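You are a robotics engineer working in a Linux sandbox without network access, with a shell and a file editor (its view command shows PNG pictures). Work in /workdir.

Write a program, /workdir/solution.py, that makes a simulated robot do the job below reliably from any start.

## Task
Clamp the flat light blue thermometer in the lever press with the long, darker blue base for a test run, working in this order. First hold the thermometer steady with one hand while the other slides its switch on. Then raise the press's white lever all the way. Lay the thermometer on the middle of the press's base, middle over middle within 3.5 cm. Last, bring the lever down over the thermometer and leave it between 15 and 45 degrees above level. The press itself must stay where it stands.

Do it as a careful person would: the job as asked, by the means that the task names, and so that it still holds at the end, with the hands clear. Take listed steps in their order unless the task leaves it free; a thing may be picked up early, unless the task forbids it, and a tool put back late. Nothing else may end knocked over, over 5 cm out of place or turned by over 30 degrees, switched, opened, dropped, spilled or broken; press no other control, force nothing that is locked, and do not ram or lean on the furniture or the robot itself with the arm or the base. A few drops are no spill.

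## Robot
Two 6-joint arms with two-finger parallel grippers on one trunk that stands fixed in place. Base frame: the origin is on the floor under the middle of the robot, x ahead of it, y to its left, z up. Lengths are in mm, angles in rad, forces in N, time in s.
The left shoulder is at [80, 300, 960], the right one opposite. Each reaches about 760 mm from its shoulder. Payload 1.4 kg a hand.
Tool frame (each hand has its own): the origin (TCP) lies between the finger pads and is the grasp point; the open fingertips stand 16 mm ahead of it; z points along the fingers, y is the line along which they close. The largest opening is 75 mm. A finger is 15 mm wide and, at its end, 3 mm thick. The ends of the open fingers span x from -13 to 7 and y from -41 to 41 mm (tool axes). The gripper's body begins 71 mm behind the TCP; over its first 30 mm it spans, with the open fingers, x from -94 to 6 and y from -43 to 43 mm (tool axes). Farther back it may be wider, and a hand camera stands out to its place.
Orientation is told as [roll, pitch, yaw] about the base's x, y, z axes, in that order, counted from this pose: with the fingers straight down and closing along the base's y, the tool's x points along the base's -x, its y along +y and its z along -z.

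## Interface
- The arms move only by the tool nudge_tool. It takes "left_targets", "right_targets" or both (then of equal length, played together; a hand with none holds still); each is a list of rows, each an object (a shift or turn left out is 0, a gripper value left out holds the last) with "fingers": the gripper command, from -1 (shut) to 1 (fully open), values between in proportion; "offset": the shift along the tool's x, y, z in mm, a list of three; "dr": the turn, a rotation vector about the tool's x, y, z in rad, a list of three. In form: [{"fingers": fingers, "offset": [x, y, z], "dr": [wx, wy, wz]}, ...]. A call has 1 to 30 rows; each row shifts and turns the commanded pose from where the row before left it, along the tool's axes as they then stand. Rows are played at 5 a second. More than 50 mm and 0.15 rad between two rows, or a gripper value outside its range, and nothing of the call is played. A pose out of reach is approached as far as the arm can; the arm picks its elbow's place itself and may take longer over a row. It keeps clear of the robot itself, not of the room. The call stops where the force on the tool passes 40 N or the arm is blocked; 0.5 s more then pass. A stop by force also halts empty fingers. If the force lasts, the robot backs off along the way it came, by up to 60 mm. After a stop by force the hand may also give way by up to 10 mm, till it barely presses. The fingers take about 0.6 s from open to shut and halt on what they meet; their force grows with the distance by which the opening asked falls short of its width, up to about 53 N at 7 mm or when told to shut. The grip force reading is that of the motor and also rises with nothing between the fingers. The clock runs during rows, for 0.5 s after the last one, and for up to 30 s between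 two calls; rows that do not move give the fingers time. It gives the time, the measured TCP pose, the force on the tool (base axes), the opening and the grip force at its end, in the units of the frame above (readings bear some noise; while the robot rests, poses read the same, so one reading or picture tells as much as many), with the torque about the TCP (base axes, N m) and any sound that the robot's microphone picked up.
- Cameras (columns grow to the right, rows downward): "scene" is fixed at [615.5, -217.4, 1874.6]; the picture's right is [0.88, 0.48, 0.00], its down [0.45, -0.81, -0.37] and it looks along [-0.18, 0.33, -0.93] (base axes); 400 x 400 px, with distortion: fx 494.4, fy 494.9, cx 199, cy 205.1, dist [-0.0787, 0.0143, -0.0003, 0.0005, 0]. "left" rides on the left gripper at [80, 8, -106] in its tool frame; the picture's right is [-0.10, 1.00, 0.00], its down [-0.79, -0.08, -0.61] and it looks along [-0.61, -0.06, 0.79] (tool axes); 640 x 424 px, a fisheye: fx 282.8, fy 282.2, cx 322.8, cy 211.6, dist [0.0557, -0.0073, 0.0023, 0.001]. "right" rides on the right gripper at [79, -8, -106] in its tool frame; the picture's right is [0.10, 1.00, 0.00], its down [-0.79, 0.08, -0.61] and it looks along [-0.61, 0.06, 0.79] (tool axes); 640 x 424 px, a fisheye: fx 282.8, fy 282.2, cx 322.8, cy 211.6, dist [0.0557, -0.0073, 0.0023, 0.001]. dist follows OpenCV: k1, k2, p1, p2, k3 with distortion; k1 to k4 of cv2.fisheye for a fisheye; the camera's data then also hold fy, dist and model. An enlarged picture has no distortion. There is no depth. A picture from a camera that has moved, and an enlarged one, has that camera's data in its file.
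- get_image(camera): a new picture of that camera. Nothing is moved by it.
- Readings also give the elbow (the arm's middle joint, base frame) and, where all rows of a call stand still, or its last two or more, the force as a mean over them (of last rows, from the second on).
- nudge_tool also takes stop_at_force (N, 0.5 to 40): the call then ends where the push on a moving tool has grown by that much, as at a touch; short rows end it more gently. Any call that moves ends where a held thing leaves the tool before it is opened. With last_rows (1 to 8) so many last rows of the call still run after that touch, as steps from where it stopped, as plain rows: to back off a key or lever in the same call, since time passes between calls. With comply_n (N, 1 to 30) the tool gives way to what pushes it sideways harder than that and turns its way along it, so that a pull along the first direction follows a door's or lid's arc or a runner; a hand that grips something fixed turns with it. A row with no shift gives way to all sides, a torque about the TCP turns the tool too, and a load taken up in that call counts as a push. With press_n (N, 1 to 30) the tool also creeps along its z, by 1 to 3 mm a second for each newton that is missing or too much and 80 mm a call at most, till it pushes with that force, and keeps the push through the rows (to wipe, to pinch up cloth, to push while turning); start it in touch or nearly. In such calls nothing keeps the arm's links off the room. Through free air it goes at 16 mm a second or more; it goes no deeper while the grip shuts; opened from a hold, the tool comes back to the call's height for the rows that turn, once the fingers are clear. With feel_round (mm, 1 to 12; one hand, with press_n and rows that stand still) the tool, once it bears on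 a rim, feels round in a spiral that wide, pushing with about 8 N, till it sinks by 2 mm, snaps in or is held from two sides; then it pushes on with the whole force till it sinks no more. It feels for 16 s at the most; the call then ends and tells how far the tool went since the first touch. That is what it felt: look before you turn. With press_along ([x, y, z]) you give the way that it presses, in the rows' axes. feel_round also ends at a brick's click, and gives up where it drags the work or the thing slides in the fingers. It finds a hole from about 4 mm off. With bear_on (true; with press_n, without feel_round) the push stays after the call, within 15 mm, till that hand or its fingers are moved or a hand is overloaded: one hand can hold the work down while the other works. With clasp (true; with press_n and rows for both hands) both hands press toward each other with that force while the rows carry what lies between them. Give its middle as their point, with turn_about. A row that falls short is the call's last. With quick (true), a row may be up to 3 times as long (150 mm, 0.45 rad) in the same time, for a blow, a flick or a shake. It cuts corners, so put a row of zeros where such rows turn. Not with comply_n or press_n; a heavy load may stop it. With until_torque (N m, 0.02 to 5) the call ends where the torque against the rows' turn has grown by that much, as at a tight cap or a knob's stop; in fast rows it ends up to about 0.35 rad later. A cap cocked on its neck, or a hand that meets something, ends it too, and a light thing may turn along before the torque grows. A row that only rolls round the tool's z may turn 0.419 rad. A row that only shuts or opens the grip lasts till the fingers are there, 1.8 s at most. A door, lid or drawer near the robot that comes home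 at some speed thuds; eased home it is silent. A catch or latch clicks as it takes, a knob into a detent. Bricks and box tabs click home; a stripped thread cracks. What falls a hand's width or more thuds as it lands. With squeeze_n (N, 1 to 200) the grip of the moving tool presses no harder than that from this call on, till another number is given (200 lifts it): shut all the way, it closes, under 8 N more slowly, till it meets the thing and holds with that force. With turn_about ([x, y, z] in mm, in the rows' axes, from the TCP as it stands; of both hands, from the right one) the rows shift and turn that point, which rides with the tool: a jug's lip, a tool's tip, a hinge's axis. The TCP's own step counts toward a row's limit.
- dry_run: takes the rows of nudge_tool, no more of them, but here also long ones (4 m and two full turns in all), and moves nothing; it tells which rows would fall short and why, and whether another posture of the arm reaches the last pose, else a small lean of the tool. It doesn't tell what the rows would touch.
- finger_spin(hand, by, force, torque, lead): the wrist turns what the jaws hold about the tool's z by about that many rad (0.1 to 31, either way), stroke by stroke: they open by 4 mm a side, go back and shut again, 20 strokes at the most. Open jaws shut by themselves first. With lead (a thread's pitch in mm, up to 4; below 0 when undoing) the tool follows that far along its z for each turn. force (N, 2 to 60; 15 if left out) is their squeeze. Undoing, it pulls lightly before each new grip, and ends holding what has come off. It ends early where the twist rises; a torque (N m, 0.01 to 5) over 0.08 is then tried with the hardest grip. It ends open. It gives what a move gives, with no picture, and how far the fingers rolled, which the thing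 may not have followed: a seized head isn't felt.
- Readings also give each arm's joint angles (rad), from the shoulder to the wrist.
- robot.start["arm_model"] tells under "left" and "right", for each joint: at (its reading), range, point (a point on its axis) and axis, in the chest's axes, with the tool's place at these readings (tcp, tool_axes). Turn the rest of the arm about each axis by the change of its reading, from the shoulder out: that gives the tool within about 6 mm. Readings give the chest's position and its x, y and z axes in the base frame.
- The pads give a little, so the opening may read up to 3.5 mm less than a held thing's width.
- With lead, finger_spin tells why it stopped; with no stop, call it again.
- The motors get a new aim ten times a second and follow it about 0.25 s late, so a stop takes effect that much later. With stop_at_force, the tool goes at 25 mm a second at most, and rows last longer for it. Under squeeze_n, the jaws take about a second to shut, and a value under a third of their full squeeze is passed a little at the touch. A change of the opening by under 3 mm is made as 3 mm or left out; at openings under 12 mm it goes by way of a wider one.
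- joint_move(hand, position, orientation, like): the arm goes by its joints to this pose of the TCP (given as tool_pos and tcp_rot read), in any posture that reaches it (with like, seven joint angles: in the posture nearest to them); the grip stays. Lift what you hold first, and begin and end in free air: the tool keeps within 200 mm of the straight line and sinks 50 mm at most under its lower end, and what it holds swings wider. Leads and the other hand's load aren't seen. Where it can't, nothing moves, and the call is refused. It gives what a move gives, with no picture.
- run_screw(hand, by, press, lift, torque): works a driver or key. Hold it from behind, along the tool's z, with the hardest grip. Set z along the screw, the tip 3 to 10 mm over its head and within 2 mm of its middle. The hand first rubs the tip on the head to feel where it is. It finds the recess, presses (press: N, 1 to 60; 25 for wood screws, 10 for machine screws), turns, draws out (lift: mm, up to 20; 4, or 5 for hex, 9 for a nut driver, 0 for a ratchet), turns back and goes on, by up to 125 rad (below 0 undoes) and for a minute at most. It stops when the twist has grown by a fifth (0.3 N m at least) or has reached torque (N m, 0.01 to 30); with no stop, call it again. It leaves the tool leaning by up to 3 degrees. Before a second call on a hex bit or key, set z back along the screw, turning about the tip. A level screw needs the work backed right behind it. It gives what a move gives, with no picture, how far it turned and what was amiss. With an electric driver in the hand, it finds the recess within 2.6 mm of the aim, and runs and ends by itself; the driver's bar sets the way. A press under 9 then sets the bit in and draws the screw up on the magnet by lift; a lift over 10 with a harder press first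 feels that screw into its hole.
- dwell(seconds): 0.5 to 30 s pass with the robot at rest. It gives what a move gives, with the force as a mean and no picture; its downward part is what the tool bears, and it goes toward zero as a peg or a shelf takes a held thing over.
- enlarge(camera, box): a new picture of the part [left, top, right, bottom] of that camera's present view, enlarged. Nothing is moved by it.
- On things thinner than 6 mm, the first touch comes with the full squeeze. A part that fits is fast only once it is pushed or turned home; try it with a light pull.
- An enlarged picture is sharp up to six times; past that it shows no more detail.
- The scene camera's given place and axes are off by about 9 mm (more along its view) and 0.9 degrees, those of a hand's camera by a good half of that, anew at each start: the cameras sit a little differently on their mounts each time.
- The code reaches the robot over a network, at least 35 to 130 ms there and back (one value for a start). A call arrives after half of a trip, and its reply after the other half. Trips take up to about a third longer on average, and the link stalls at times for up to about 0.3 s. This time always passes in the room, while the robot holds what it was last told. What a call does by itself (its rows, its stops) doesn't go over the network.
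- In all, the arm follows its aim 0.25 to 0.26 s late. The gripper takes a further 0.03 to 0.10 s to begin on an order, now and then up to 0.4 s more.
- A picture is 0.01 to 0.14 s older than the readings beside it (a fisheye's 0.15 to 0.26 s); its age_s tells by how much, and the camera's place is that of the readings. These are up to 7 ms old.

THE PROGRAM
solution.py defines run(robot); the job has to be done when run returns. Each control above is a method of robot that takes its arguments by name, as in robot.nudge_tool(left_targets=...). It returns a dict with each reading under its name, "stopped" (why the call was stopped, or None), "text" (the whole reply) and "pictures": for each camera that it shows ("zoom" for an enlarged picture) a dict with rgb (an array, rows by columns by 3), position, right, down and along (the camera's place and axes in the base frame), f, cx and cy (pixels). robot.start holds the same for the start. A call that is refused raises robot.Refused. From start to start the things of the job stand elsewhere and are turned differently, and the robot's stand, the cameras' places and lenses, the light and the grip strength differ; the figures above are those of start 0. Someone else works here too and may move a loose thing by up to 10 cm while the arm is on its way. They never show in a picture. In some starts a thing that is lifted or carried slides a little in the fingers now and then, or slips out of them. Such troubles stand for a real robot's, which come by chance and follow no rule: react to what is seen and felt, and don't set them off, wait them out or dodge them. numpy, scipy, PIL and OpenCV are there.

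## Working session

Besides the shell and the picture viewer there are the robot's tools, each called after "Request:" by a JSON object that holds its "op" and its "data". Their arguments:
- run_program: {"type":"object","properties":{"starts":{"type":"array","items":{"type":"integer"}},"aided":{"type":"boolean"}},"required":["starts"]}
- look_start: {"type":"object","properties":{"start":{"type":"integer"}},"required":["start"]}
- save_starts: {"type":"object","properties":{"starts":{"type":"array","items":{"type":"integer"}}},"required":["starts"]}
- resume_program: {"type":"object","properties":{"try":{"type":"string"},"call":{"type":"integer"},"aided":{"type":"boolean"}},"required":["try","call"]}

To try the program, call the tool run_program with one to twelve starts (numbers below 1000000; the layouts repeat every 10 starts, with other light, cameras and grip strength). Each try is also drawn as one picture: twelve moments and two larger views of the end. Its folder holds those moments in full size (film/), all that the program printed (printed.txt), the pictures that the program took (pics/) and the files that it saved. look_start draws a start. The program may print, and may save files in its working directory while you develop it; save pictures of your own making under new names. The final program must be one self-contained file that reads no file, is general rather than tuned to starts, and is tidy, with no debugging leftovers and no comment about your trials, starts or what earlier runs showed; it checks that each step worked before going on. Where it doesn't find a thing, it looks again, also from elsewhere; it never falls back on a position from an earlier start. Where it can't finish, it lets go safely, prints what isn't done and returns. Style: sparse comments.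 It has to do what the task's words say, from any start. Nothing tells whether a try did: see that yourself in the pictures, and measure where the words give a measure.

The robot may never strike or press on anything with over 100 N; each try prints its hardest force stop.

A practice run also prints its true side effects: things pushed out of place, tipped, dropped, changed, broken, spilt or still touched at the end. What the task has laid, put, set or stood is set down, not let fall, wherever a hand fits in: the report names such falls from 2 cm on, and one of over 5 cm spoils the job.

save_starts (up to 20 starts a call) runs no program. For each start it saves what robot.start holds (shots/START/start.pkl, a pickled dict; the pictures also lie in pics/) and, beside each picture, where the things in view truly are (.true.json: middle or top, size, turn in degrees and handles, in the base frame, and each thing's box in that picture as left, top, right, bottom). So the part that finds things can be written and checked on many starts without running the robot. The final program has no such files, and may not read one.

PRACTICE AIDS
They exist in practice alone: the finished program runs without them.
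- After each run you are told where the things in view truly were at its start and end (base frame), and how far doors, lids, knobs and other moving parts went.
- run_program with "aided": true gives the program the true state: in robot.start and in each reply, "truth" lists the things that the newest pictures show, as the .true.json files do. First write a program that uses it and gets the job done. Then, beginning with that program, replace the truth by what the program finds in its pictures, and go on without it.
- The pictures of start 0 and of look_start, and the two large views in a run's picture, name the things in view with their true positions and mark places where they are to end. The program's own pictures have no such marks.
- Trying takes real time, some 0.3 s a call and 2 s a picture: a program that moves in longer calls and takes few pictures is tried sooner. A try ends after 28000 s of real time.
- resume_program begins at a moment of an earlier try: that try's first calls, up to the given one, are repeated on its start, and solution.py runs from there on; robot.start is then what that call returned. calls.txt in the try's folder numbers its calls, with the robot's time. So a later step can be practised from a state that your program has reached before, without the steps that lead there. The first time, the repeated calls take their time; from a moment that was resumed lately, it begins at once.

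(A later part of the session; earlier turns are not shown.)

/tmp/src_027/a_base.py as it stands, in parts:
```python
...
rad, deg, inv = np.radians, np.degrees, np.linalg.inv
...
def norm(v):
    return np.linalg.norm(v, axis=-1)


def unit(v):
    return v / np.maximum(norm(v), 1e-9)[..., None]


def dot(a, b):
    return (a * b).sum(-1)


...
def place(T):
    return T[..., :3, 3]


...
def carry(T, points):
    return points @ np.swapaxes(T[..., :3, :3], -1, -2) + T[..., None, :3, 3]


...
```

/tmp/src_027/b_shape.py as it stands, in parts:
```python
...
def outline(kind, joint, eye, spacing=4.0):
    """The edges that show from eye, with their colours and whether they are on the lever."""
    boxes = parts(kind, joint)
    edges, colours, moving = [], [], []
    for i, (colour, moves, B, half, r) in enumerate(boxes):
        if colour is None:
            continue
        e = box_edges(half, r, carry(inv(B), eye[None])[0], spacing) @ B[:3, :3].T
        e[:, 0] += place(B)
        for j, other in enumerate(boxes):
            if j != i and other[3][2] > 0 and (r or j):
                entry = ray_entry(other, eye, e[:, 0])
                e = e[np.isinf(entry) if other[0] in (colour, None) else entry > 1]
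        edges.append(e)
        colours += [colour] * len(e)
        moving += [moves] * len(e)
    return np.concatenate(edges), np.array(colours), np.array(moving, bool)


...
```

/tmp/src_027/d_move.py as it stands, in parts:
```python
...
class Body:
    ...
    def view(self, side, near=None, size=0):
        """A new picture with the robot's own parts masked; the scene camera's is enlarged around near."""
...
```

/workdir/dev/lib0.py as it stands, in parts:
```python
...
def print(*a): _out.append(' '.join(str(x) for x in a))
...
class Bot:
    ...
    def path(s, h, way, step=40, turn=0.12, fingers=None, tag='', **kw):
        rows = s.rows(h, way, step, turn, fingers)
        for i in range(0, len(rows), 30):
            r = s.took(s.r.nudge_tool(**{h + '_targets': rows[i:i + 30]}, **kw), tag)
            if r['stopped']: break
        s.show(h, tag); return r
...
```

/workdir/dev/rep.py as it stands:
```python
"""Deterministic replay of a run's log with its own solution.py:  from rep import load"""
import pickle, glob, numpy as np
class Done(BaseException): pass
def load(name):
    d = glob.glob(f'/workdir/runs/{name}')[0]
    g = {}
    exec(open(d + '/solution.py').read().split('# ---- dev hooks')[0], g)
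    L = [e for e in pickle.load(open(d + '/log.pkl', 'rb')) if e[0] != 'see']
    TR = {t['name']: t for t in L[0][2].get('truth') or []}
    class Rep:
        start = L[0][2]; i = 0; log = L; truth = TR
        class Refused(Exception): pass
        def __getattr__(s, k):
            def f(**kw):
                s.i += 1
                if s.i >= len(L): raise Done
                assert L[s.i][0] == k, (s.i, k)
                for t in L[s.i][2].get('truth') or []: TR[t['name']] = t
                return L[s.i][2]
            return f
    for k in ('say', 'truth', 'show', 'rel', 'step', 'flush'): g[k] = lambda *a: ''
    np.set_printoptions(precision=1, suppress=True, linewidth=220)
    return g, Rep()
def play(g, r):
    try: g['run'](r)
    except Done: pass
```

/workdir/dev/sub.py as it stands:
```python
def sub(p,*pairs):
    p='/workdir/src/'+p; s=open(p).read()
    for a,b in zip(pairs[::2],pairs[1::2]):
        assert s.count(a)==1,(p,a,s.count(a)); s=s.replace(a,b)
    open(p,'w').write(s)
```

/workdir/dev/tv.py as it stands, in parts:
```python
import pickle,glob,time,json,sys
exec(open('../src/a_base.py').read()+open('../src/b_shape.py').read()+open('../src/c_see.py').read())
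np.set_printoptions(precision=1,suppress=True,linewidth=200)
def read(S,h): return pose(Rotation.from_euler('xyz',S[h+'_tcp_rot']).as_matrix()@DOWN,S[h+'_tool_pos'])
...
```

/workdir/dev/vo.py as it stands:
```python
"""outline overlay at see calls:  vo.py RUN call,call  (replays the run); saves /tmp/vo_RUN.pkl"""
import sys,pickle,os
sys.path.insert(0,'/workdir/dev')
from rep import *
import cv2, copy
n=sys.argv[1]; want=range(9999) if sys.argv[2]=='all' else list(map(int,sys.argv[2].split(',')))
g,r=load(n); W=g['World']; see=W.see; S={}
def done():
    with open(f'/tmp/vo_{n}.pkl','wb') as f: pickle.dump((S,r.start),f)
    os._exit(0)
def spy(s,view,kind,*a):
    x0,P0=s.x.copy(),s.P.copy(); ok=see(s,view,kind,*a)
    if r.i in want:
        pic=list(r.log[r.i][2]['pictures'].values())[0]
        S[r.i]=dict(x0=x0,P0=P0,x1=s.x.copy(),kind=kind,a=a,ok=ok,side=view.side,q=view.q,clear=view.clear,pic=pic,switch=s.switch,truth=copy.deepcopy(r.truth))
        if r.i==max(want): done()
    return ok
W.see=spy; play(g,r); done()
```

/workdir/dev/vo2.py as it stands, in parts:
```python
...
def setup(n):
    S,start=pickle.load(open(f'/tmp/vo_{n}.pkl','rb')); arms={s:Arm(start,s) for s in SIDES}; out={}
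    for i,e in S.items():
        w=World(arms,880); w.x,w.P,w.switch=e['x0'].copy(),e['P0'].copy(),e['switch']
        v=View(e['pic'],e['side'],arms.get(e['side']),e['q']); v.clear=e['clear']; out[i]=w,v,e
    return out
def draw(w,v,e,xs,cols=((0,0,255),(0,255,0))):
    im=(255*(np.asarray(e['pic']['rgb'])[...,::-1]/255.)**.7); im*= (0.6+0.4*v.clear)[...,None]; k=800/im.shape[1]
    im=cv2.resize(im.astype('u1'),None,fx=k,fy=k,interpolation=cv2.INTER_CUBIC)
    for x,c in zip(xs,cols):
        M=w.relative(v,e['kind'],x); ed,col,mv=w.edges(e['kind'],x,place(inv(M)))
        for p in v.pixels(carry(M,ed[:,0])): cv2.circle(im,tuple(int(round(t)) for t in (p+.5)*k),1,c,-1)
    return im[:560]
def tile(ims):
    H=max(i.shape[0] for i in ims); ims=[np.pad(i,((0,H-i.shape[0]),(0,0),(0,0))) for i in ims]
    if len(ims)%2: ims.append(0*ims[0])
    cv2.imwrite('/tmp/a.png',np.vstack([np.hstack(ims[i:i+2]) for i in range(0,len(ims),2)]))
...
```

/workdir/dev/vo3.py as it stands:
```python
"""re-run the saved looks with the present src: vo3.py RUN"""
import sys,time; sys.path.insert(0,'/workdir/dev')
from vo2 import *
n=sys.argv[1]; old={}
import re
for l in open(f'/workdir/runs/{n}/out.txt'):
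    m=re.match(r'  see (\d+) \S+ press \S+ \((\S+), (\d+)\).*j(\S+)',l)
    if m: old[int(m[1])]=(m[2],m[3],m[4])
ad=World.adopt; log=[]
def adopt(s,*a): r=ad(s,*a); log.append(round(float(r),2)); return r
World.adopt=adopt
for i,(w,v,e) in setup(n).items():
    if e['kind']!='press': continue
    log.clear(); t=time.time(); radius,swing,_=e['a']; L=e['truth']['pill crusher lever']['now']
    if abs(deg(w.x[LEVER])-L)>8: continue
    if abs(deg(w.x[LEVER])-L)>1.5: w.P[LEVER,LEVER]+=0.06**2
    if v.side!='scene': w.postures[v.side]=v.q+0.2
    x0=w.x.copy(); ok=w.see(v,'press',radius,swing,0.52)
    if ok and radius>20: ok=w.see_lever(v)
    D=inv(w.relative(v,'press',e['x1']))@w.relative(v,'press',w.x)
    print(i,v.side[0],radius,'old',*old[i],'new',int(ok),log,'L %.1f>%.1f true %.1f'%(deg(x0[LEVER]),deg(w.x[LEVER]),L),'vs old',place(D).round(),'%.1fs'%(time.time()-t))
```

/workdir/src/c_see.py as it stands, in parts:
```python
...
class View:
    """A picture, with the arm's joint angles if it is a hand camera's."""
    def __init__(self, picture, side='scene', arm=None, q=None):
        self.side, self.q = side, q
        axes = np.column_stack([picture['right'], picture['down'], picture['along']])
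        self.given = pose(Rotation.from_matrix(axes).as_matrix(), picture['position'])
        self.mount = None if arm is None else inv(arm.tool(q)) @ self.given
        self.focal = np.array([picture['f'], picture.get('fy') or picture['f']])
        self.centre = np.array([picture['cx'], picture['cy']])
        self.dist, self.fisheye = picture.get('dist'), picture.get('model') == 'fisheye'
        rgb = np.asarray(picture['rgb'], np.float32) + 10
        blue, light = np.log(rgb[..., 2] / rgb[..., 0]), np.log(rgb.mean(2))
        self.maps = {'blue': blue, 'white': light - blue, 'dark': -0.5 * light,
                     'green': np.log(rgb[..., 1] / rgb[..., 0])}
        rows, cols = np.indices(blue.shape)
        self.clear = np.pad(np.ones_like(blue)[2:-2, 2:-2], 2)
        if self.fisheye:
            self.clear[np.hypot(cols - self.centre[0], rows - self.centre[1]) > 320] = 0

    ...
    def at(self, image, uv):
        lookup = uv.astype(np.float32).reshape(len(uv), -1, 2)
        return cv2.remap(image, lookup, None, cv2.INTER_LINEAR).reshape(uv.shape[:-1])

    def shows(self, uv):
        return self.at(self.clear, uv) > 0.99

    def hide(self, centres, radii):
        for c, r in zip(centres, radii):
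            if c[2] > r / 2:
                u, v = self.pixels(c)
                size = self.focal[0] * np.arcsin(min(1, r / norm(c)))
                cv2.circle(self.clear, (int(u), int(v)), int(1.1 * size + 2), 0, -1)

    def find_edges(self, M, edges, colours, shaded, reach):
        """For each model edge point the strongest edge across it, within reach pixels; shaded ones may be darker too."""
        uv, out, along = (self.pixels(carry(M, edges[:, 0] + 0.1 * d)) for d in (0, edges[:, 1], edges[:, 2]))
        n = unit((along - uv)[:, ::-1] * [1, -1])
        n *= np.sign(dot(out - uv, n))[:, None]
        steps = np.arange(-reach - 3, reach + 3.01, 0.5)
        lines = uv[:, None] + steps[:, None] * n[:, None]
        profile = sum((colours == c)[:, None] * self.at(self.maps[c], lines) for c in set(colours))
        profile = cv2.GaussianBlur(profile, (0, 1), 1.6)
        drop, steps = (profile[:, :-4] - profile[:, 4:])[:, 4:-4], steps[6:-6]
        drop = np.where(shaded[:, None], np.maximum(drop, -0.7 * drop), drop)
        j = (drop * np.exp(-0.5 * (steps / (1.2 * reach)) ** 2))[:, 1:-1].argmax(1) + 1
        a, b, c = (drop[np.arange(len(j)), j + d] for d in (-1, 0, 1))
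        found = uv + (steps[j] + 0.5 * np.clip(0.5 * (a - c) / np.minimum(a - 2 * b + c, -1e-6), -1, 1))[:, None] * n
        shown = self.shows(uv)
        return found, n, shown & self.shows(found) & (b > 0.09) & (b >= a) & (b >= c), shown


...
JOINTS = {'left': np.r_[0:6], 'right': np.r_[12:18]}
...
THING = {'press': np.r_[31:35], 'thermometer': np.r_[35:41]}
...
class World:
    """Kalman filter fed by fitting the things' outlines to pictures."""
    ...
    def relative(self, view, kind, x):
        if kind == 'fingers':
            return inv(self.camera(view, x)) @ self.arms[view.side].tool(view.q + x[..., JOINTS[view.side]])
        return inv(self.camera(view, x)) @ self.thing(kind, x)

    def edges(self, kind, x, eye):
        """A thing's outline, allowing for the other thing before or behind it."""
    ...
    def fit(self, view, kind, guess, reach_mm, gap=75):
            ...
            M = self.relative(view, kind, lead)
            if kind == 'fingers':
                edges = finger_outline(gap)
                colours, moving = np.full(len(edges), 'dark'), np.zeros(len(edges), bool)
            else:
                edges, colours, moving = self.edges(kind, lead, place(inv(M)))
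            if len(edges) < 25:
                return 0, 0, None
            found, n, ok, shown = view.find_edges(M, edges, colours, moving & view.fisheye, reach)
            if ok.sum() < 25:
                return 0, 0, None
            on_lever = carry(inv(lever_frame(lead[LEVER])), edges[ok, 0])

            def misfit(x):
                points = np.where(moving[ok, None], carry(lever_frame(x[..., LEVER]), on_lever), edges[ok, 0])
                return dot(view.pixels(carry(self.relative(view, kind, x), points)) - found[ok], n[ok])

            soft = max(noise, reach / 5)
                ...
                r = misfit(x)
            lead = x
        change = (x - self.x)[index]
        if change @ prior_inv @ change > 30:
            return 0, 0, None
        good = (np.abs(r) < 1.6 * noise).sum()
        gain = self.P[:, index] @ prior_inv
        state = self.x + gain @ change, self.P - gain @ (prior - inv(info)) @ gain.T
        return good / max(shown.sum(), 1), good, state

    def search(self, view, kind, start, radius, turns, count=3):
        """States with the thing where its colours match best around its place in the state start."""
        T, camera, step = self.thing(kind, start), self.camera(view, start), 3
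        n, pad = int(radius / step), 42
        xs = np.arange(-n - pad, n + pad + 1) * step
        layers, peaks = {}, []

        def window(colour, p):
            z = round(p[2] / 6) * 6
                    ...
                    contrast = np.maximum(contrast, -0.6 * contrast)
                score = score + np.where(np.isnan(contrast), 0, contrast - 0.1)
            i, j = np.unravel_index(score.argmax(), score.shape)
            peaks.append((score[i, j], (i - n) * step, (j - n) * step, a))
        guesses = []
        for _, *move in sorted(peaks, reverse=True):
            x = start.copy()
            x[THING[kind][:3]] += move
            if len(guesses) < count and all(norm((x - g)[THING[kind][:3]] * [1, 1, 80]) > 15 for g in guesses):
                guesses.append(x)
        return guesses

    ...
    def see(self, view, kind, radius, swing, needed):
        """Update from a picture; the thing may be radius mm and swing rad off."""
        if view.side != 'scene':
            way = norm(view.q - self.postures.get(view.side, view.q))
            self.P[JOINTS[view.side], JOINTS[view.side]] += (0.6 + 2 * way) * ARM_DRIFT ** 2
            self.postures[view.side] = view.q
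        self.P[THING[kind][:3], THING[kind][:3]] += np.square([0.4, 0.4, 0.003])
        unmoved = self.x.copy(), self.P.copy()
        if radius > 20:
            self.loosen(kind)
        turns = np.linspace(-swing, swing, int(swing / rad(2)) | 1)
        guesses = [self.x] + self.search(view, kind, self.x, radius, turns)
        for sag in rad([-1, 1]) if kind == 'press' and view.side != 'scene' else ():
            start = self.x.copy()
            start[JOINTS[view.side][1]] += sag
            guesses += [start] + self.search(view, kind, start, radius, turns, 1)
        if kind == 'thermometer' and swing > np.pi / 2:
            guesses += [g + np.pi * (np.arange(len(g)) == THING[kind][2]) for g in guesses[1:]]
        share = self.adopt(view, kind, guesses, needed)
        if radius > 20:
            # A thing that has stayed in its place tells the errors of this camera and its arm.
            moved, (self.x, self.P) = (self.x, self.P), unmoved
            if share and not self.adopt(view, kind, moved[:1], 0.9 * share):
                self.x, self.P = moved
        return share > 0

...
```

```bash
cd /workdir; export OMP_NUM_THREADS=1; cat > /tmp/p.py <<'E'
import sys; sys.path.insert(0,'/workdir/dev')
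from sub import sub
sub('c_see.py',
"""        self.clear = np.pad(np.ones_like(blue)[2:-2, 2:-2], 2)
""","""        self.clear = np.pad(np.full_like(blue, 1000)[2:-2, 2:-2], 2)  # how far the view is free of the robot
""",
"""    def shows(self, uv):
        return self.at(self.clear, uv) > 0.99
""","""    def shows(self, uv, depth=990):
        return self.at(self.clear, uv) > depth
""",
"""                cv2.circle(self.clear, (int(u), int(v)), int(1.1 * size + 2), 0, -1)
""","""                ball = cv2.circle(self.clear.copy(), (int(u), int(v)), int(1.1 * size + 2), min(norm(c), 500), -1)
                self.clear = np.minimum(self.clear, ball)
""",
"""        profile = sum((colours == c)[:, None] * self.at(self.maps[c], lines) for c in set(colours))
        profile = cv2.GaussianBlur(profile, (0, 1), 1.6)
        drop, steps = (profile[:, :-4] - profile[:, 4:])[:, 4:-4], steps[6:-6]
        drop = np.where(shaded[:, None], np.maximum(drop, -0.7 * drop), drop)
""","""        profiles = {c: cv2.GaussianBlur(self.at(self.maps[c], lines), (0, 1), 1.6) for c in ('blue', 'white', 'dark')}
        drops = {c: (p[:, :-4] - p[:, 4:])[:, 4:-4] for c, p in profiles.items()}
        drop, steps = sum((colours == c)[:, None] * d for c, d in drops.items()), steps[6:-6]
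        drop = np.where(shaded[:, None], 2.5 * np.hypot(drops['blue'], drops['dark']), drop)
""",
"""        shown = self.shows(uv)
        return found, n, shown & self.shows(found) &""","""        depth = np.where(shaded, np.minimum(norm(carry(M, edges[:, 0])) + 25, 990), 990)
        shown = self.shows(uv, depth)
        return found, n, shown & self.shows(found, depth) &""",
"shaded ones may be darker too","any contrast will do if shaded")
s=open('/workdir/dev/vo.py').read()
s=s.replace("def done():","hide=g['View'].hide\ndef hd(s,*a): s.hid=getattr(s,'hid',[])+[a]; hide(s,*a)\ng['View'].hide=hd\ndef done():").replace("clear=view.clear","hid=view.hid")
open('/workdir/dev/vo.py','w').write(s)
s=open('/workdir/dev/vo2.py').read()
s=s.replace("v.clear=e['clear'];","[v.hide(*a) for a in e['hid']];").replace("0.4*v.clear)","0.4*(v.clear>990))")
open('/workdir/dev/vo2.py','w').write(s)
E
python /tmp/p.py; (python dev/vo.py 027_start200 all & python dev/vo.py 027_start210 all; wait); (python dev/vo3.py 027_start200 > /tmp/o1 & python dev/vo3.py 027_start210 > /tmp/o2; wait); cat /tmp/o1 /tmp/o2 | grep -v " s 30" | cut -d' ' -f1-3,5,9- | sed 's/ vs old//; s/ [0-9.]*s$//; s/\. */ /g' | sed 's/ true /t/' | awk '{printf "%s%s", $0, (NR%2? " || ":"\n")}'
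```

```text
10 l 35 0 84 1 [0 81, 0 79, 0 82, 0 0] L -0 2>-0 0t-0 0 [-0 -0 0 ] || 13 r 35 0 94 1 [0 91, 0 91, 0 96] L -0 1>0 1t-0 0 [ 0 0 -0 ]
103 r 15 0 64 1 [0 83] L -0 0>-0 0t-0 0 [-0 0 -0 ] || 105 r 15 0 75 1 [0 92] L -0 0>0 0t-0 0 [-0 -0 0 ]
112 l 15 0 82 1 [0 81] L 0 0>-0 0t-0 0 [ 0 -0 -0 ] || 114 l 15 0 66 1 [0 65] L -0 0>0 0t-0 0 [-0 -0 0 ]
139 r 15 0 4 1 [0 62] L 10 9>12 9t12 8 [-0 -4 -2 ] || 146 r 15 0 77 1 [0 84] L 11 2>12 9t12 7 [-0 0 -0 ]
148 r 15 0 71 1 [0 71] L 11 3>11 3t12 7 [ 0 -0 0 ] || 154 l 15 0 76 0 [0 0] L 11 3>11 3t12 6 [ 2 -1 2 ]
156 l 15 0 75 1 [0 71] L 11 3>11 2t12 5 [ 0 -0 -0 ] || 177 r 15 0 73 1 [0 75] L 39 9>43 7t43 9 [ 0 -0 0 ]
192 l 170 0 66 1 [0 82, 0 81, 0 83, 0 0] L 39 9>47 9t43 8 [ 2 0 -0 ] || 239 l 15 0 55 1 [0 73] L 43 4>43 5t43 3 [ 0 -0 -0 ]
241 l 15 0 59 1 [0 74] L 43 4>43 4t43 3 [-0 0 0 ] || 250 r 15 0 0 1 [0 65] L 43 4>43 4t43 2 [ 8 2 -3 ]
252 r 15 0 0 1 [0 69] L 43 4>43 4t43 2 [ 9 2 -2 ] || 275 l 15 0 62 1 [0 71] L 80 5>80 5t80 0 [-0 0 0 ]
297 l 15 0 75 1 [0 78] L 79 6>79 6t79 8 [0 0 0 ] || 307 r 15 0 67 1 [0 79] L 79 6>79 5t79 8 [-0 -0 0 ]
309 r 15 0 65 1 [0 73] L 79 5>79 5t79 8 [-0 -0 0 ] || 319 l 15 0 62 1 [0 83] L 79 5>79 5t79 7 [-1 1 -0 ]
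321 l 15 0 0 1 [0 88] L 79 5>79 6t79 7 [-1 -2 2 ] || 341 r 15 0 53 1 [0 77] L 61 0>61 6t62 9 [-0 -0 0 ]
356 l 170 0 51 1 [0 78, 0 74, 0 78, 0 0] L 61 1>64 5t62 8 [ 9 -2 -2 ] || 358 l 170 0 76 1 [0 85, 0 82, 0 82, 0 0] L 61 1>62 7t62 8 [-0 -0 0 ]
361 r 15 0 73 1 [0 81] L 60 9>62 9t62 8 [ 0 0 -0 ] || 363 r 15 0 68 1 [0 81] L 62 1>62 2t62 8 [-0 -0 0 ]
370 l 15 0 52 1 [0 87] L 62 2>62 1t62 7 [0 0 0 ] || 372 l 15 0 0 1 [0 83] L 62 2>62 2t62 7 [ 2 -2 1 ]
387 r 15 0 61 1 [0 68] L 51 8>51 8t52 6 [ 0 0 -0 ] || 394 r 15 0 55 1 [0 85] L 51 9>52 0t52 5 [ 0 0 -1 ]
396 r 15 0 54 1 [0 78] L 52 0>52 0t52 5 [ 0 0 -0 ] || 402 l 15 0 63 1 [0 72] L 52 0>52 0t52 4 [-0 0 -0 ]
404 l 15 0 62 1 [0 71] L 52 0>52 0t52 3 [0 0 0 ] || 426 r 15 0 43 1 [0 7] L 32 5>32 5t32 2 [ 0 0 -4 ]
10 l 35 0 9 1 [0 91, 0 91, 0 92] L 0 0>-0 1t-0 0 [-0 -0 0 ] || 13 r 35 0 89 1 [0 85, 0 84, 0 85, 0 0] L -0 2>-0 1t-0 0 [-0 -0 0 ]
71 r 15 0 65 1 [0 8] L 0 0>-0 0t-0 0 [ 0 0 -0 ] || 73 r 15 0 72 1 [0 86] L -0 0>-0 0t-0 0 [-0 -0 0 ]
82 l 15 0 87 1 [0 85] L -0 0>-0 0t-0 0 [-0 0 0 ] || 84 l 15 0 78 1 [0 81] L 0 0>0 0t-0 0 [ 0 -0 0 ]
102 r 15 0 62 1 [0 59] L 9 4>9 4t10 2 [-0 -0 0 ] || 109 r 15 0 71 1 [0 73] L 9 6>9 8t10 1 [ 0 -0 0 ]
111 r 15 0 62 1 [0 75] L 9 8>9 8t10 1 [-0 -0 0 ] || 117 l 15 0 76 1 [0 77] L 9 8>9 9t9 9 [ 0 -0 0 ]
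119 l 15 0 6 1 [0 61] L 9 9>10 0t9 9 [-0 0 0 ] || 139 r 15 0 49 1 [0 76] L 39 2>40 6t40 9 [ 0 1 -1 ]
147 l 15 0 6 1 [0 79] L 39 9>40 0t40 8 [-0 0 0 ] || 149 l 15 0 57 1 [0 66] L 39 9>39 9t40 8 [ 0 -0 -0 ]
159 r 15 0 0 1 [0 53] L 39 9>40 0t40 6 [9 2 8 ] || 161 r 15 0 0 0 [0 0] L 39 9>39 9t40 6 [-0 0 0 ]
184 l 15 0 79 1 [0 82] L 79 2>79 2t80 0 [-0 0 0 ] || 203 l 15 0 81 1 [0 81] L 79 3>79 3t79 9 [0 0 0 ]
214 r 15 0 7 1 [0 78] L 79 3>79 3t79 9 [-0 -0 0 ] || 216 r 15 0 63 1 [0 69] L 79 3>79 3t79 9 [ 0 -0 0 ]
223 l 15 0 0 1 [0 87] L 79 3>79 3t79 9 [ 3 1 -2 ] || 225 l 15 0 0 1 [0 9] L 79 3>79 3t79 9 [ 5 -0 0 ]
246 r 15 0 58 1 [0 64] L 60 6>60 3t62 2 [-0 0 0 ] || 261 l 170 0 73 1 [0 88, 0 86, 0 87, 0 0] L 60 6>61 8t62 2 [-1 0 0 ]
264 r 15 0 58 1 [0 73] L 67 7>62 1t62 2 [-0 -0 0 ] || 266 r 15 0 63 1 [0 71] L 63 8>62 2t62 2 [-0 -0 1 ]
277 l 15 0 0 1 [0 57] L 63 4>63 4t62 1 [11 9 9 ] || 279 l 15 0 0 0 [0 0] L 63 4>63 4t62 0 [-0 -0 0 ]
298 r 15 0 58 1 [0 74] L 59 8>59 6t58 6 [ 0 0 -0 ] || 305 r 15 0 49 1 [0 59] L 58 0>58 1t58 6 [ 1 1 -1 ]
307 r 15 0 68 1 [0 72] L 58 1>58 0t58 6 [ 0 0 -0 ] || 312 l 15 0 64 1 [0 7] L 58 0>58 1t58 5 [ 0 -0 0 ]
314 l 15 0 67 1 [0 8] L 58 1>58 1t58 5 [ 0 -0 -0 ] || 334 r 15 0 53 1 [0 59] L 33 4>33 4t34 1 [-0 0 -0 ]
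```

```bash
cd /workdir; export OMP_NUM_THREADS=1; cat > /tmp/t.py <<'E'
import sys; sys.path.insert(0,'/workdir/dev')
from vo2 import *
fe=View.find_edges; ft=World.fit; cur=[]
def f(s,*a): r=fe(s,*a); cur.append((int(r[2].sum()),int(r[3].sum()))); return r
def g2(s,v,*a):
    cur.clear(); r=ft(s,v,*a); print('  ',cur[-1],round(r[0],2),r[1],'' if r[2] is None else place(inv(s.relative(v,'press',s.x))@s.relative(v,'press',r[2][0])).round(),end=';'); return r
View.find_edges=f; World.fit=g2; ims=[]
for n,I in (('027_start200',[154]),('027_start210',[277,279,159])):
  S=setup(n)
  for i in I:
    w,v,e=S[i]; print('\n',i); w.postures[v.side]=v.q+0.2; w.see(v,'press',15,rad(4),0.52); ims.append(draw(w,v,e,[e['x0'],w.x]))
tile(ims)
E
python /tmp/t.py
```

```text
 154
   (82, 146) 0.5 73 [-2.  1. -3.];   (81, 146) 0.51 74 [-2.  1. -3.];   (76, 147) 0.5 74 [-3.  1. -1.];   (76, 147) 0.5 74 [-3.  1. -1.];   (59, 156) 0.35 54 [2. 0. 0.];   (77, 147) 0.47 69 [-1.  1. -3.];
 277
   (24, 61) 0 0 ;   (25, 62) 0.24 15 [2. 1. 0.];   (39, 63) 0.57 36 [11.  9.  9.];   (24, 61) 0 0 ;   (19, 62) 0 0 ;   (21, 61) 0 0 ;   (22, 62) 0 0 ;
 279
   (24, 61) 0 0 ;   (24, 61) 0 0 ;   (21, 60) 0 0 ;   (23, 61) 0 0 ;   (22, 62) 0 0 ;   (23, 61) 0 0 ;
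 159
   (31, 82) 0.29 24 [ 2. -0. -3.];   (45, 81) 0.49 40 [9. 1. 9.];   (23, 86) 0 0 ;   (17, 85) 0 0 ;   (26, 90) 0.21 19 [-13.  -6. -15.];   (45, 81) 0.52 42 [9. 1. 8.];   (44, 80) 0.52 42 [9. 2. 8.];
```

View /tmp/a.png

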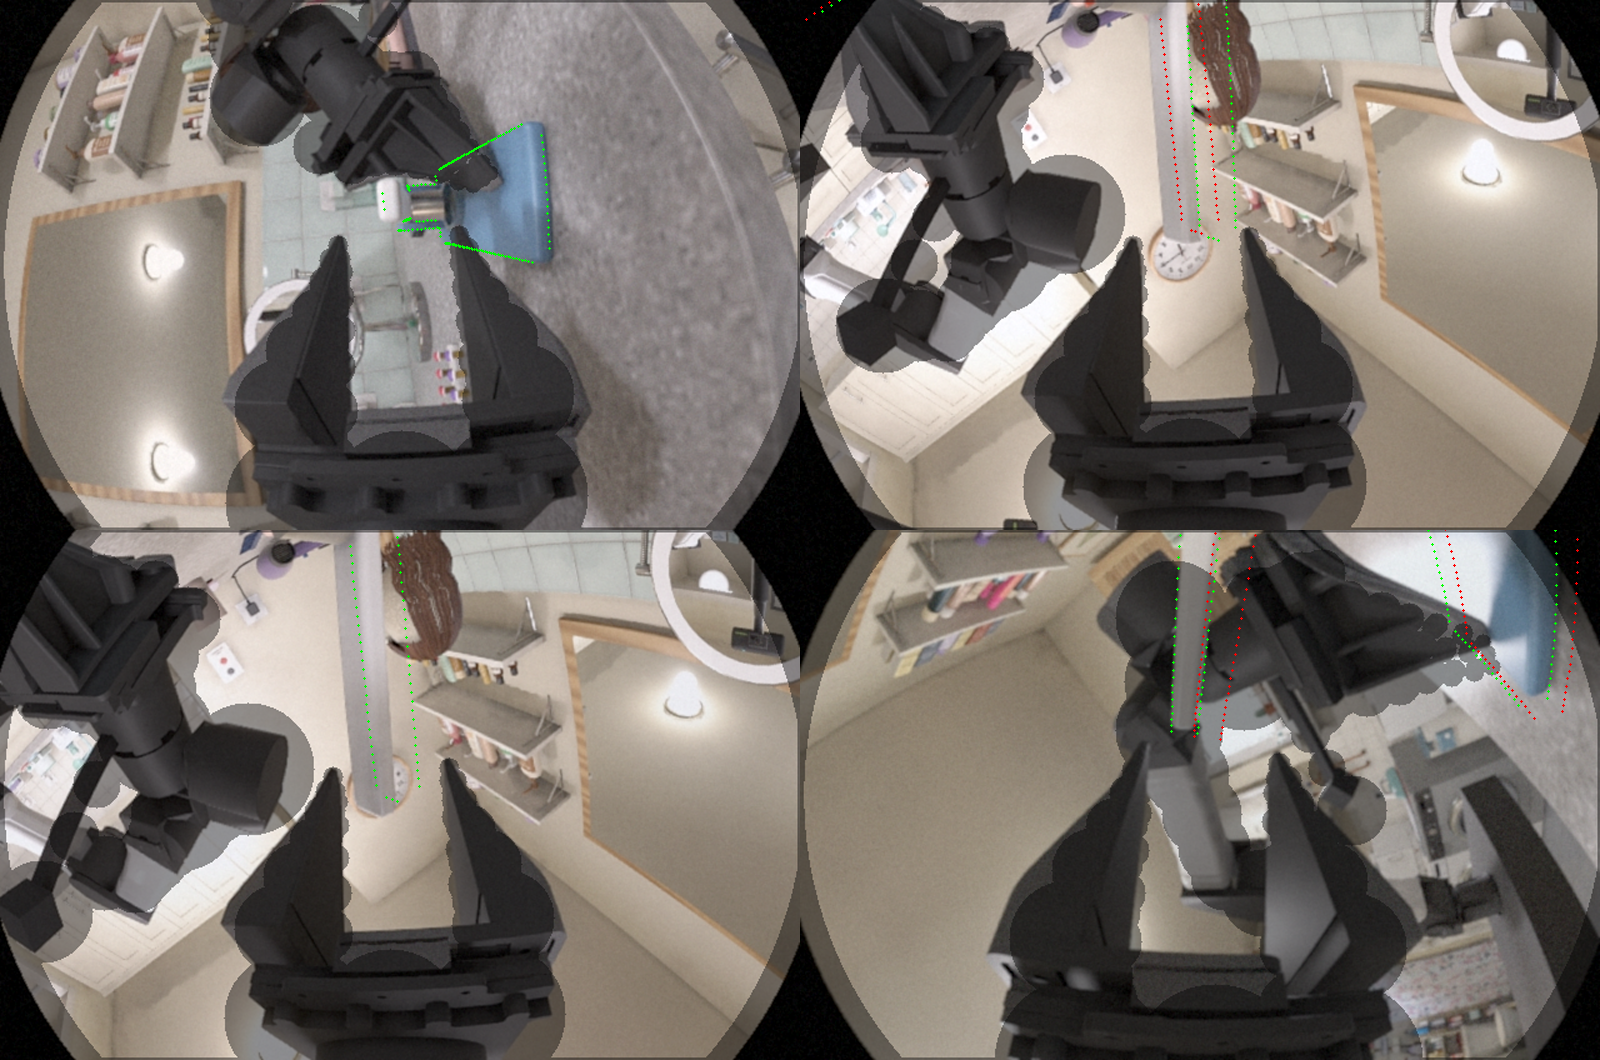

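```bash
cd /workdir; export OMP_NUM_THREADS=1; cat > /tmp/p.py <<'E'
import sys; sys.path.insert(0,'/workdir/dev')
from sub import sub
sub('b_shape.py',
"""        e[:, 0] += place(B)
""","""        e[:, 0] += place(B)
        e = e[np.abs(dot(e[:, 2], unit(e[:, 0] - eye))) < 0.96]
""")
sub('c_see.py',
"""        for sag in rad([-1, 1]) if kind == 'press' and view.side != 'scene' else ():
            start = self.x.copy()
            start[JOINTS[view.side][1]] += sag
            guesses += [start] + self.search(view, kind, start, radius, turns, 1)
""","""        if kind == 'press' and view.fisheye:
            starts = np.tile(self.x, (14, 1))
            starts[:2, JOINTS[view.side][1]] += rad([-1, 1])
            starts[2:, THING[kind][:2]] += [(r * np.cos(a), r * np.sin(a)) for r in (8, 15) for a in r + np.arange(6) * np.pi / 3]
            guesses += [*starts] + [self.search(view, kind, start, radius, turns)[0] for start in starts[:2]]
""",
"def search(self, view, kind, start, radius, turns, count=3):","def search(self, view, kind, start, radius, turns):",
"len(guesses) < count","len(guesses) < 3",
"return good / max(shown.sum(), 1), good, state","return good / (shown.sum() + 0.15 * (shown & shaded).sum()), good, state",
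"""            found, n, ok, shown = view.find_edges(M, edges, colours, moving & view.fisheye, reach)
""","""            shaded = moving & view.fisheye
            found, n, ok, shown = view.find_edges(M, edges, colours, shaded, reach)
""")
E
python /tmp/p.py; (python dev/vo3.py 027_start200 > /tmp/o1 & python dev/vo3.py 027_start210 > /tmp/o2; wait); cat > /tmp/f.py <<'E'
import sys,re
o=[]
for l in sys.stdin:
    m=re.match(r'(\d+) (\w) (\d+) old (\S+) .* new (\d) (\[.*?\]) L (\S+) true (\S+) vs old (\[.*\]) (\S+)',l)
    d=eval(re.sub(r'\.\s*',',',m[9]).replace(' ','')); sh=eval(m[6])
    if m[2]=='s' and float(m[4])<.4: continue
    if m[5]=='0' or sh[0]<0.62 or max(map(abs,d))>3: o.append(f'{m[1]}{m[2]} {m[4]}>{sh} {d} {m[10]}')
print(' | '.join(o))
E
python /tmp/f.py < /tmp/o1;  python /tmp/f.py < /tmp/o2
```

```text
139r 0.4>[0.64] [0, -4, -2] 0.7s | 177r 0.73>[0.76] [5, 2, -1] 0.7s | 188s 0.62>[0.79, 0.8, 0.81, 0.0] [7, 29, 0] 0.7s | 189s 0.61>[0.79, 0.77, 0.8, 0.0] [9, 26, 0] 0.7s | 250r 0.0>[0.62] [8, 2, -3] 0.7s | 252r 0.0>[0.63] [9, 2, -2] 0.7s | 346s 0.59>[0.68, 0.0, 0.67, 0.0] [0, 7, 0] 0.7s | 351s 0.59>[0.7, 0.68, 0.72, 0.0] [3, 13, 0] 0.7s | 356l 0.51>[0.74, 0.73, 0.74, 0.0] [9, -2, -2] 3.1s | 426r 0.43>[0.65] [0, 0, -4] 0.6s
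159r 0.0>[0.0] [0, 0, 0] 0.6s | 161r 0.0>[0.0] [0, 0, 0] 0.6s | 225l 0.0>[0.78] [5, 0, 0] 0.5s | 254s 0.63>[0.75, 0.75, 0.77, 0.0] [1, 6, 0] 0.6s | 256s 0.64>[0.73, 0.73, 0.73, 0.0] [1, 6, 0] 0.6s | 277l 0.0>[0.81] [-4, -1, 0] 0.6s | 305r 0.49>[0.56] [0, 0, 0] 0.7s | 334r 0.53>[0.58] [0, 0, 0] 0.7s
```

```bash
cd /workdir; sed -n 38,51p runs/027_start200/out.txt | cut -c1-160; grep -h FAILED runs/027*/out.txt | cut -d'|' -f1 | sort | uniq -c; cat dev/sum.py dev/st.py
```

```text
  see 48 right therm True (0.72, 95) moved [-0.6 -1.8 -1. ] [-1.  -0.6 -0.1] at [ 495.6 -163.   883. ] -80.4 j-0.1
  see 48 right therm True (0.74, 98) moved [-0.5 -1.9 -0.9] [-1.5 -0.8 -0.1] at [ 492.3 -165.6  882.1] -80.2 j-0.1
  down [-0.5 -1.8 -0.8] |T th 475 -158 891 y-171 t0 sw0.0 pr 572 123 910 y-22 t0 L-0.0
SWITCH right (41,-1,21 p30 r9+) (-44,-12,29 p-48 r17-)
  see 51 right therm True (0.84, 109) moved [-4.   0.5 -4.1] [-0.5 -0.3 -0.2] at [ 494.2 -160.2  882.3] -80.3 j-0.0
  see 51 right therm True (0.81, 104) moved [-3.   0.4 -2.6] [ 0.4  0.2 -0. ] at [ 496.2 -162.1  879.9] -80.4 j-0.1
  see 53 right therm True (0.64, 83) moved [-6.7  0.3 -2.4] [-0.2  0.  -0.2] at [ 496.1 -155.4  880.4] -80.6 j-0.1
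  see 53 right therm False (0.54, 70) moved [ 0. -0.  0.] [-0.  0.  0.] at [ 496.2 -162.1  879.9] -80.4 j-0.1
  see 61 right therm False (0.53, 68) moved [0. 0. 0.] [ 0. -0.  0.] at [ 496.1 -155.4  880.4] -80.6 j-0.1
  straddle right [3.5 0.5 5. ] 
  grasp 46.0 |T th 474 -158 891 y-172 t0 sw0.0 pr 572 123 910 y-22 t0 L-0.0
  see 64 left therm False (0.54, 57) moved [0. 0. 0.] [ 0.  0. -0.] at [ 496.1 -155.4  880.4] -80.6 j-0.1
  see 66 left therm False (0.49, 45) moved [ 0. -0.  0.] [-0. -0. -0.] at [ 496.1 -155.4  880.4] -80.6 j-0.1
FAILED the thermometer was not where the fingers went |T th 474 -158 891 y-171 t0 sw0.0 pr 572 123 910 y-22 t0 L-0.0
      1 FAILED the grip missed the lever 
     14 FAILED the holding hand did not see the press 
      3 FAILED the right hand did not get to the press 
      2 FAILED the thermometer no longer lies as planned 
      1 FAILED the thermometer was not where the fingers went 
import sys,glob,re
for d in sorted(glob.glob(f'/workdir/runs/{sys.argv[1]}*')):
    if len(sys.argv)>3 and d.split('start')[-1] not in sys.argv[3].split(','): continue
    L=open(d+'/out.txt').read().split('\n'); mode=sys.argv[2] if len(sys.argv)>2 else 'short'
    print('==',d.split('/')[-1],[l for l in L if l.startswith('real')][0], 'legs',sum(l.startswith('LEG') for l in L),'sw',sum(l.startswith('SWITCH') for l in L),'strokes',sum(l.startswith('STROKE') for l in L),'blind',sum(' False' in l and l.startswith('  see') for l in L),open(d+'/printed.txt').read().strip()[-200:])
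    for l in L:
        if l.startswith('  see') and mode!='see': continue
        if mode in('all','see'): print(l[:210])
        elif l.startswith(('FAILED','  !!','  sound','Trace','  File')) or 'Error' in l: print(l[:230])
        elif mode=='lever' and l.startswith(('STROKE','  n','  END')): print(re.sub(r'th .* pr ','',l)[:190])
        elif mode=='th' and l.startswith(('LEG','SWITCH','  touch','  pinch','  display','  hover','  down')): print(l.split(' pr ')[0][:150])
import sys,glob,re,numpy as np
for d in sorted(sum((glob.glob(f'/workdir/runs/{r}*') for r in sys.argv[1].split(',')),[])):
    if len(sys.argv)>2 and d.split('start')[-1] not in sys.argv[2].split(','): continue
    txt=open(d+'/out.txt').read(); 
    for b in txt.split('\nSTROKE ')[1:]:
        L=b.split('\n'); pl=re.search(r'\[(.*?)\]',L[0]).group(1); a0=float(L[0].split()[0])
        hold=[l for l in L if l.startswith('  hold')]; n=[l for l in L if re.match(r'  n\d',l)]; end=[l for l in L if l.startswith(('  END','FAILED'))]
        tag=d.split('/')[-1].replace('_start','/')
        if not n or not hold or not end: print(tag,f'{a0:.0f}>{pl}', end and end[0].split('|')[0][:50]); continue
        P=lambda l:np.array(re.search(r'pr (-?\d+) (-?\d+) -?\d+ y(-?\d+)',l).groups(),float) if ' pr ' in l else np.zeros(3)
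        p0,p1=P(hold[0]),P(end[0]); c,s=np.cos(np.radians(p0[2])),np.sin(np.radians(p0[2])); D=p1-p0
        h=[float(v) for v in re.search(r'\[(.*?)\]',hold[0]).group(1).split()][3:]
        E=[(float(a),float(e)) for a,e in re.findall(r'(-?\d+):(\d+)',n[0])]; mov=[e for (a,e),(b_,_) in zip(E[1:],E) if abs(a-b_)>2] or [0]
        print(tag,f'{a0:.0f}>{pl} at {h[0]:.0f},{h[1]:.0f} eff {np.median(mov):.0f}/{max(e for a,e in E):.0f}/{re.search(r"most (\d+)",n[0]).group(1)} to {E[-1][0]:.0f} tilt {re.search(r"tilt (-?\d+)",n[0]).group(1)} d {c*D[0]+s*D[1]:.0f},{c*D[1]-s*D[0]:.0f},{D[2]:.0f}', '!!'*any('!!' in l for l in L), end[0][7:].split('|')[0][-16:] if end[0][0]=='F' else '')
```

```bash
cd /workdir; export OMP_NUM_THREADS=1; python dev/vo2.py 027_start200 53,61,64,66
```

```text
(no output)
```

View /tmp/a.png

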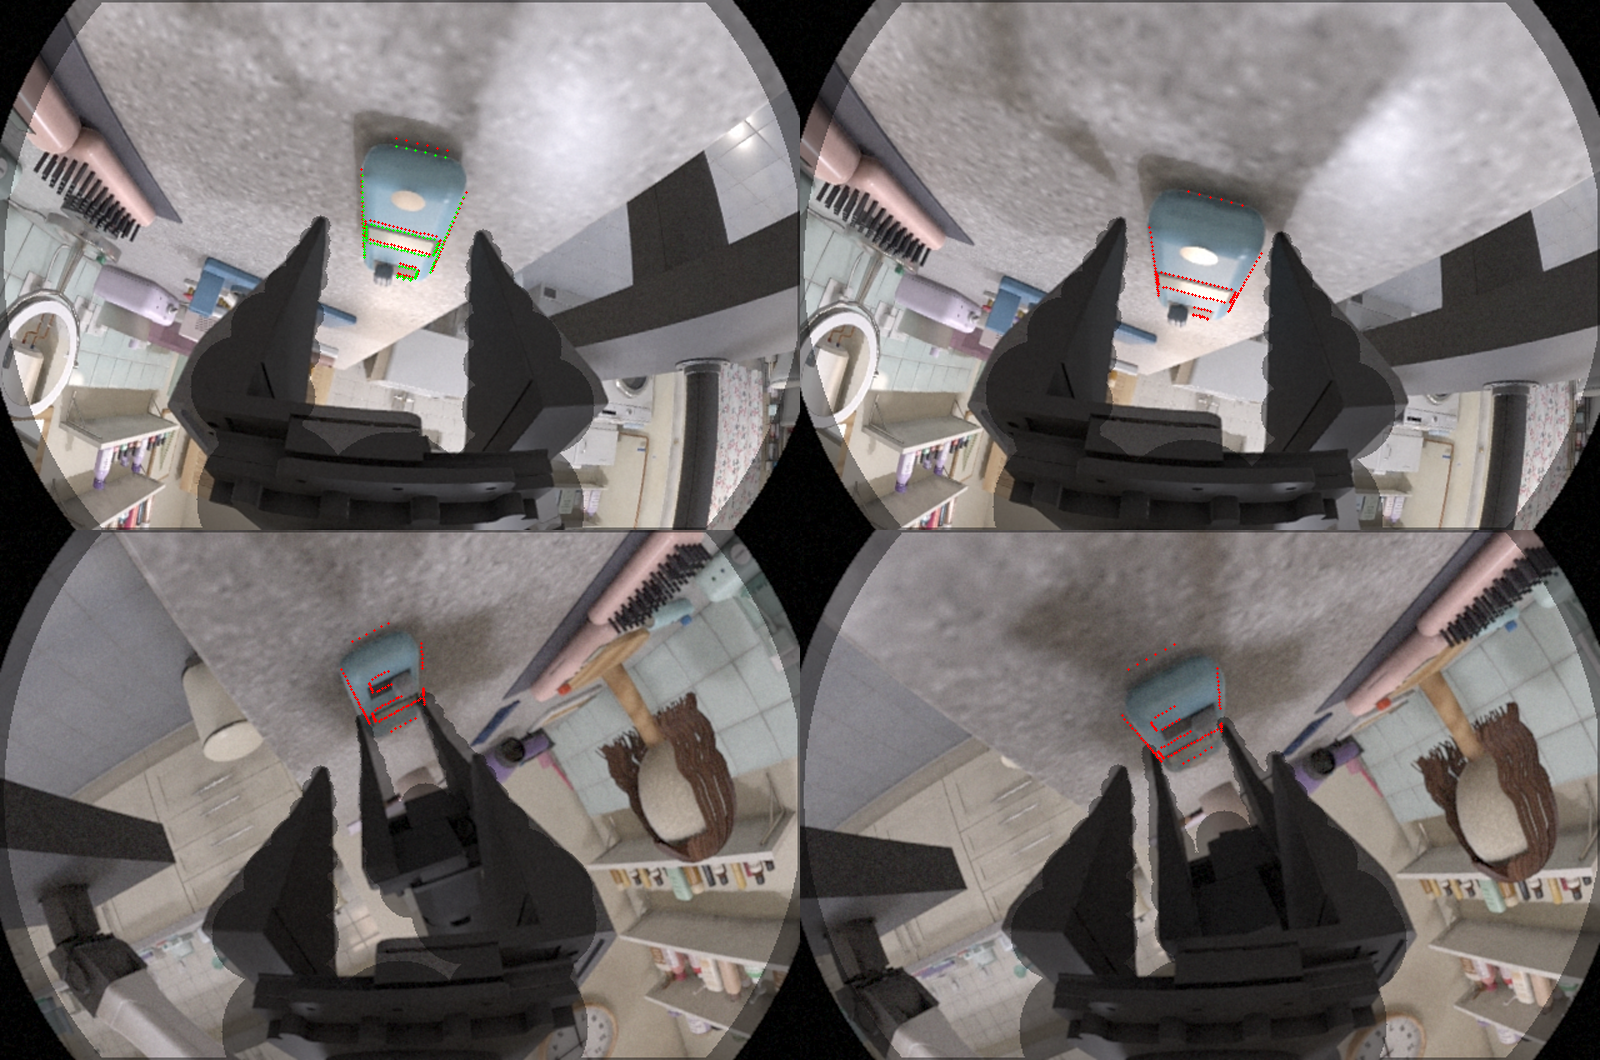

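```bash
cd /workdir; export OMP_NUM_THREADS=1; (python dev/vo.py 027_start216 all & python dev/vo.py 027_start222 all; wait); cat > /tmp/t.py <<'E'
import sys,re; sys.path.insert(0,'/workdir/dev')
import vo2
from vo2 import *
fe=View.find_edges; ad=World.adopt; log=[]; MODE=[0]
def f(s,M,edges,colours,shaded,reach):
    if MODE[0] and s.fisheye: shaded=colours=='dark'
    return fe(s,M,edges,colours,shaded,reach)
def adopt(s,v,k,gs,need,*a): r=ad(s,v,k,gs,0.3,*a); log.append(round(float(r),2)); return r
View.find_edges=f; World.adopt=adopt
for n in sys.argv[1:]:
  o=[]
  for i,(w,v,e) in setup(n).items():
    if e['kind']=='press' or v.side=='scene': continue
    R=[]
    for m in (0,1):
        MODE[0]=m; log.clear(); w.x,w.P=e['x0'].copy(),e['P0'].copy(); w.see(v,'thermometer',min(e['a'][0],40),*e['a'][1:]); R.append((log[0],w.relative(v,'thermometer',w.x)))
    o.append(f"{i}:{R[0][0]}>{R[1][0]}({norm(place(inv(R[0][1])@R[1][1])):.0f})")
  print(n,' '.join(o))
E
(python /tmp/t.py 027_start200 027_start210 > /tmp/o1 & python /tmp/t.py 027_start216 027_start222 > /tmp/o2; wait); cat /tmp/o1 /tmp/o2
```

```text
027_start200 18:0.59>0.7(1) 26:0.77>0.82(0) 28:0.65>0.74(0) 36:0.59>0.58(0) 39:0.68>0.77(1) 48:0.72>0.82(1) 51:0.82>0.88(1) 53:0.65>0.76(0) 61:0.55>0.74(1) 64:0.57>0.69(0) 66:0.51>0.74(0) 77:0.86>0.77(1) 81:0.85>0.86(0) 84:0.77>0.8(0) 86:0.67>0.75(0) 91:0.68>0.83(0) 283:0.63>0.77(1) 285:0.73>0.84(1) 293:0.0>0.0(0) 296:0.0>0.53(24) 303:0.84>0.89(0)
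027_start210 18:0.62>0.65(1) 20:0.63>0.75(1) 26:0.0>0.0(0) 29:0.0>0.88(12) 37:0.76>0.74(2) 41:0.84>0.68(1) 46:0.82>0.75(0) 49:0.78>0.85(0) 51:0.77>0.82(0) 59:0.75>0.84(0) 192:0.72>0.76(1) 194:0.77>0.82(0) 199:0.74>0.0(1) 202:0.64>0.88(5) 210:0.69>0.78(1)
027_start216 18:0.93>0.8(1) 20:0.92>0.86(0) 28:0.8>0.77(0) 32:0.73>0.8(1) 39:0.89>0.8(1) 41:0.9>0.86(0) 46:0.86>0.86(0) 50:0.76>0.85(0) 52:0.68>0.85(1) 56:0.71>0.86(0) 192:0.55>0.76(0) 200:0.53>0.59(0) 203:0.62>0.63(10) 213:0.58>0.67(0)
027_start222 18:0.91>0.86(1) 20:0.89>0.8(0) 28:0.7>0.83(0) 31:0.83>0.86(0) 40:0.88>0.82(0) 44:0.91>0.77(1) 46:0.9>0.85(1) 53:0.84>0.85(1) 55:0.9>0.87(0) 63:0.79>0.78(0) 66:0.79>0.83(0) 75:0.88>0.9(0) 78:0.89>0.78(1) 80:0.9>0.86(0) 88:0.88>0.8(0) 91:0.82>0.83(0) 99:0.62>0.73(0) 202:0.73>0.83(0) 204:0.57>0.66(1) 208:0.0>0.0(0) 211:0.66>0.74(0) 219:0.39>0.0(7) 222:0.0>0.0(0) 232:0.65>0.76(1)
```

```bash
cd /workdir; export OMP_NUM_THREADS=1; python - <<'E'
import sys; sys.path.insert(0,'/workdir/dev')
from sub import sub
sub('c_see.py',"shaded = moving & view.fisheye","shaded = (colours == 'dark' if kind == 'thermometer' else moving) & view.fisheye")
E
cat > /tmp/t.py <<'E'
import sys; sys.path.insert(0,'/workdir/dev')
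from vo2 import *
fe=View.find_edges; ft=World.fit; cur=[]
def f(s,*a): r=fe(s,*a); cur.append((int(r[2].sum()),int(r[3].sum()))); return r
def g2(s,v,*a):
    cur.clear(); r=ft(s,v,*a); print('  ',cur[-1:],round(r[0],2),end=';'); return r
View.find_edges=f; World.fit=g2; ims=[]
for n,I in (('027_start200',[296]),('027_start210',[29,199]),('027_start216',[203])):
  S=setup(n)
  for i in I:
    w,v,e=S[i]; print('\n',i,e['a']); w.postures[v.side]=v.q+0.2; w.see(v,'thermometer',*e['a']); ims.append(draw(w,v,e,[e['x0'],w.x]))
tile(ims)
E
python /tmp/t.py
```

```text
 296 (30, np.float64(0.3490658503988659), 0.55)
   [(34, 48)] 0.49;   [(31, 73)] 0.33;   [(24, 31)] 0;   [(16, 30)] 0;
 29 (30, np.float64(0.3490658503988659), 0.55)
   [(16, 30)] 0;   [(33, 40)] 0.74;   [(24, 34)] 0;   [(15, 33)] 0;
 199 (130, np.float64(0.3490658503988659), 0.55)
   [(25, 35)] 0.61;   [(28, 120)] 0.18;   [(19, 30)] 0;   [(23, 41)] 0;
 203 (30, np.float64(0.3490658503988659), 0.55)
   [(40, 86)] 0.39;   [(34, 42)] 0.72;   [(48, 89)] 0.44;   [(33, 44)] 0.63;
```

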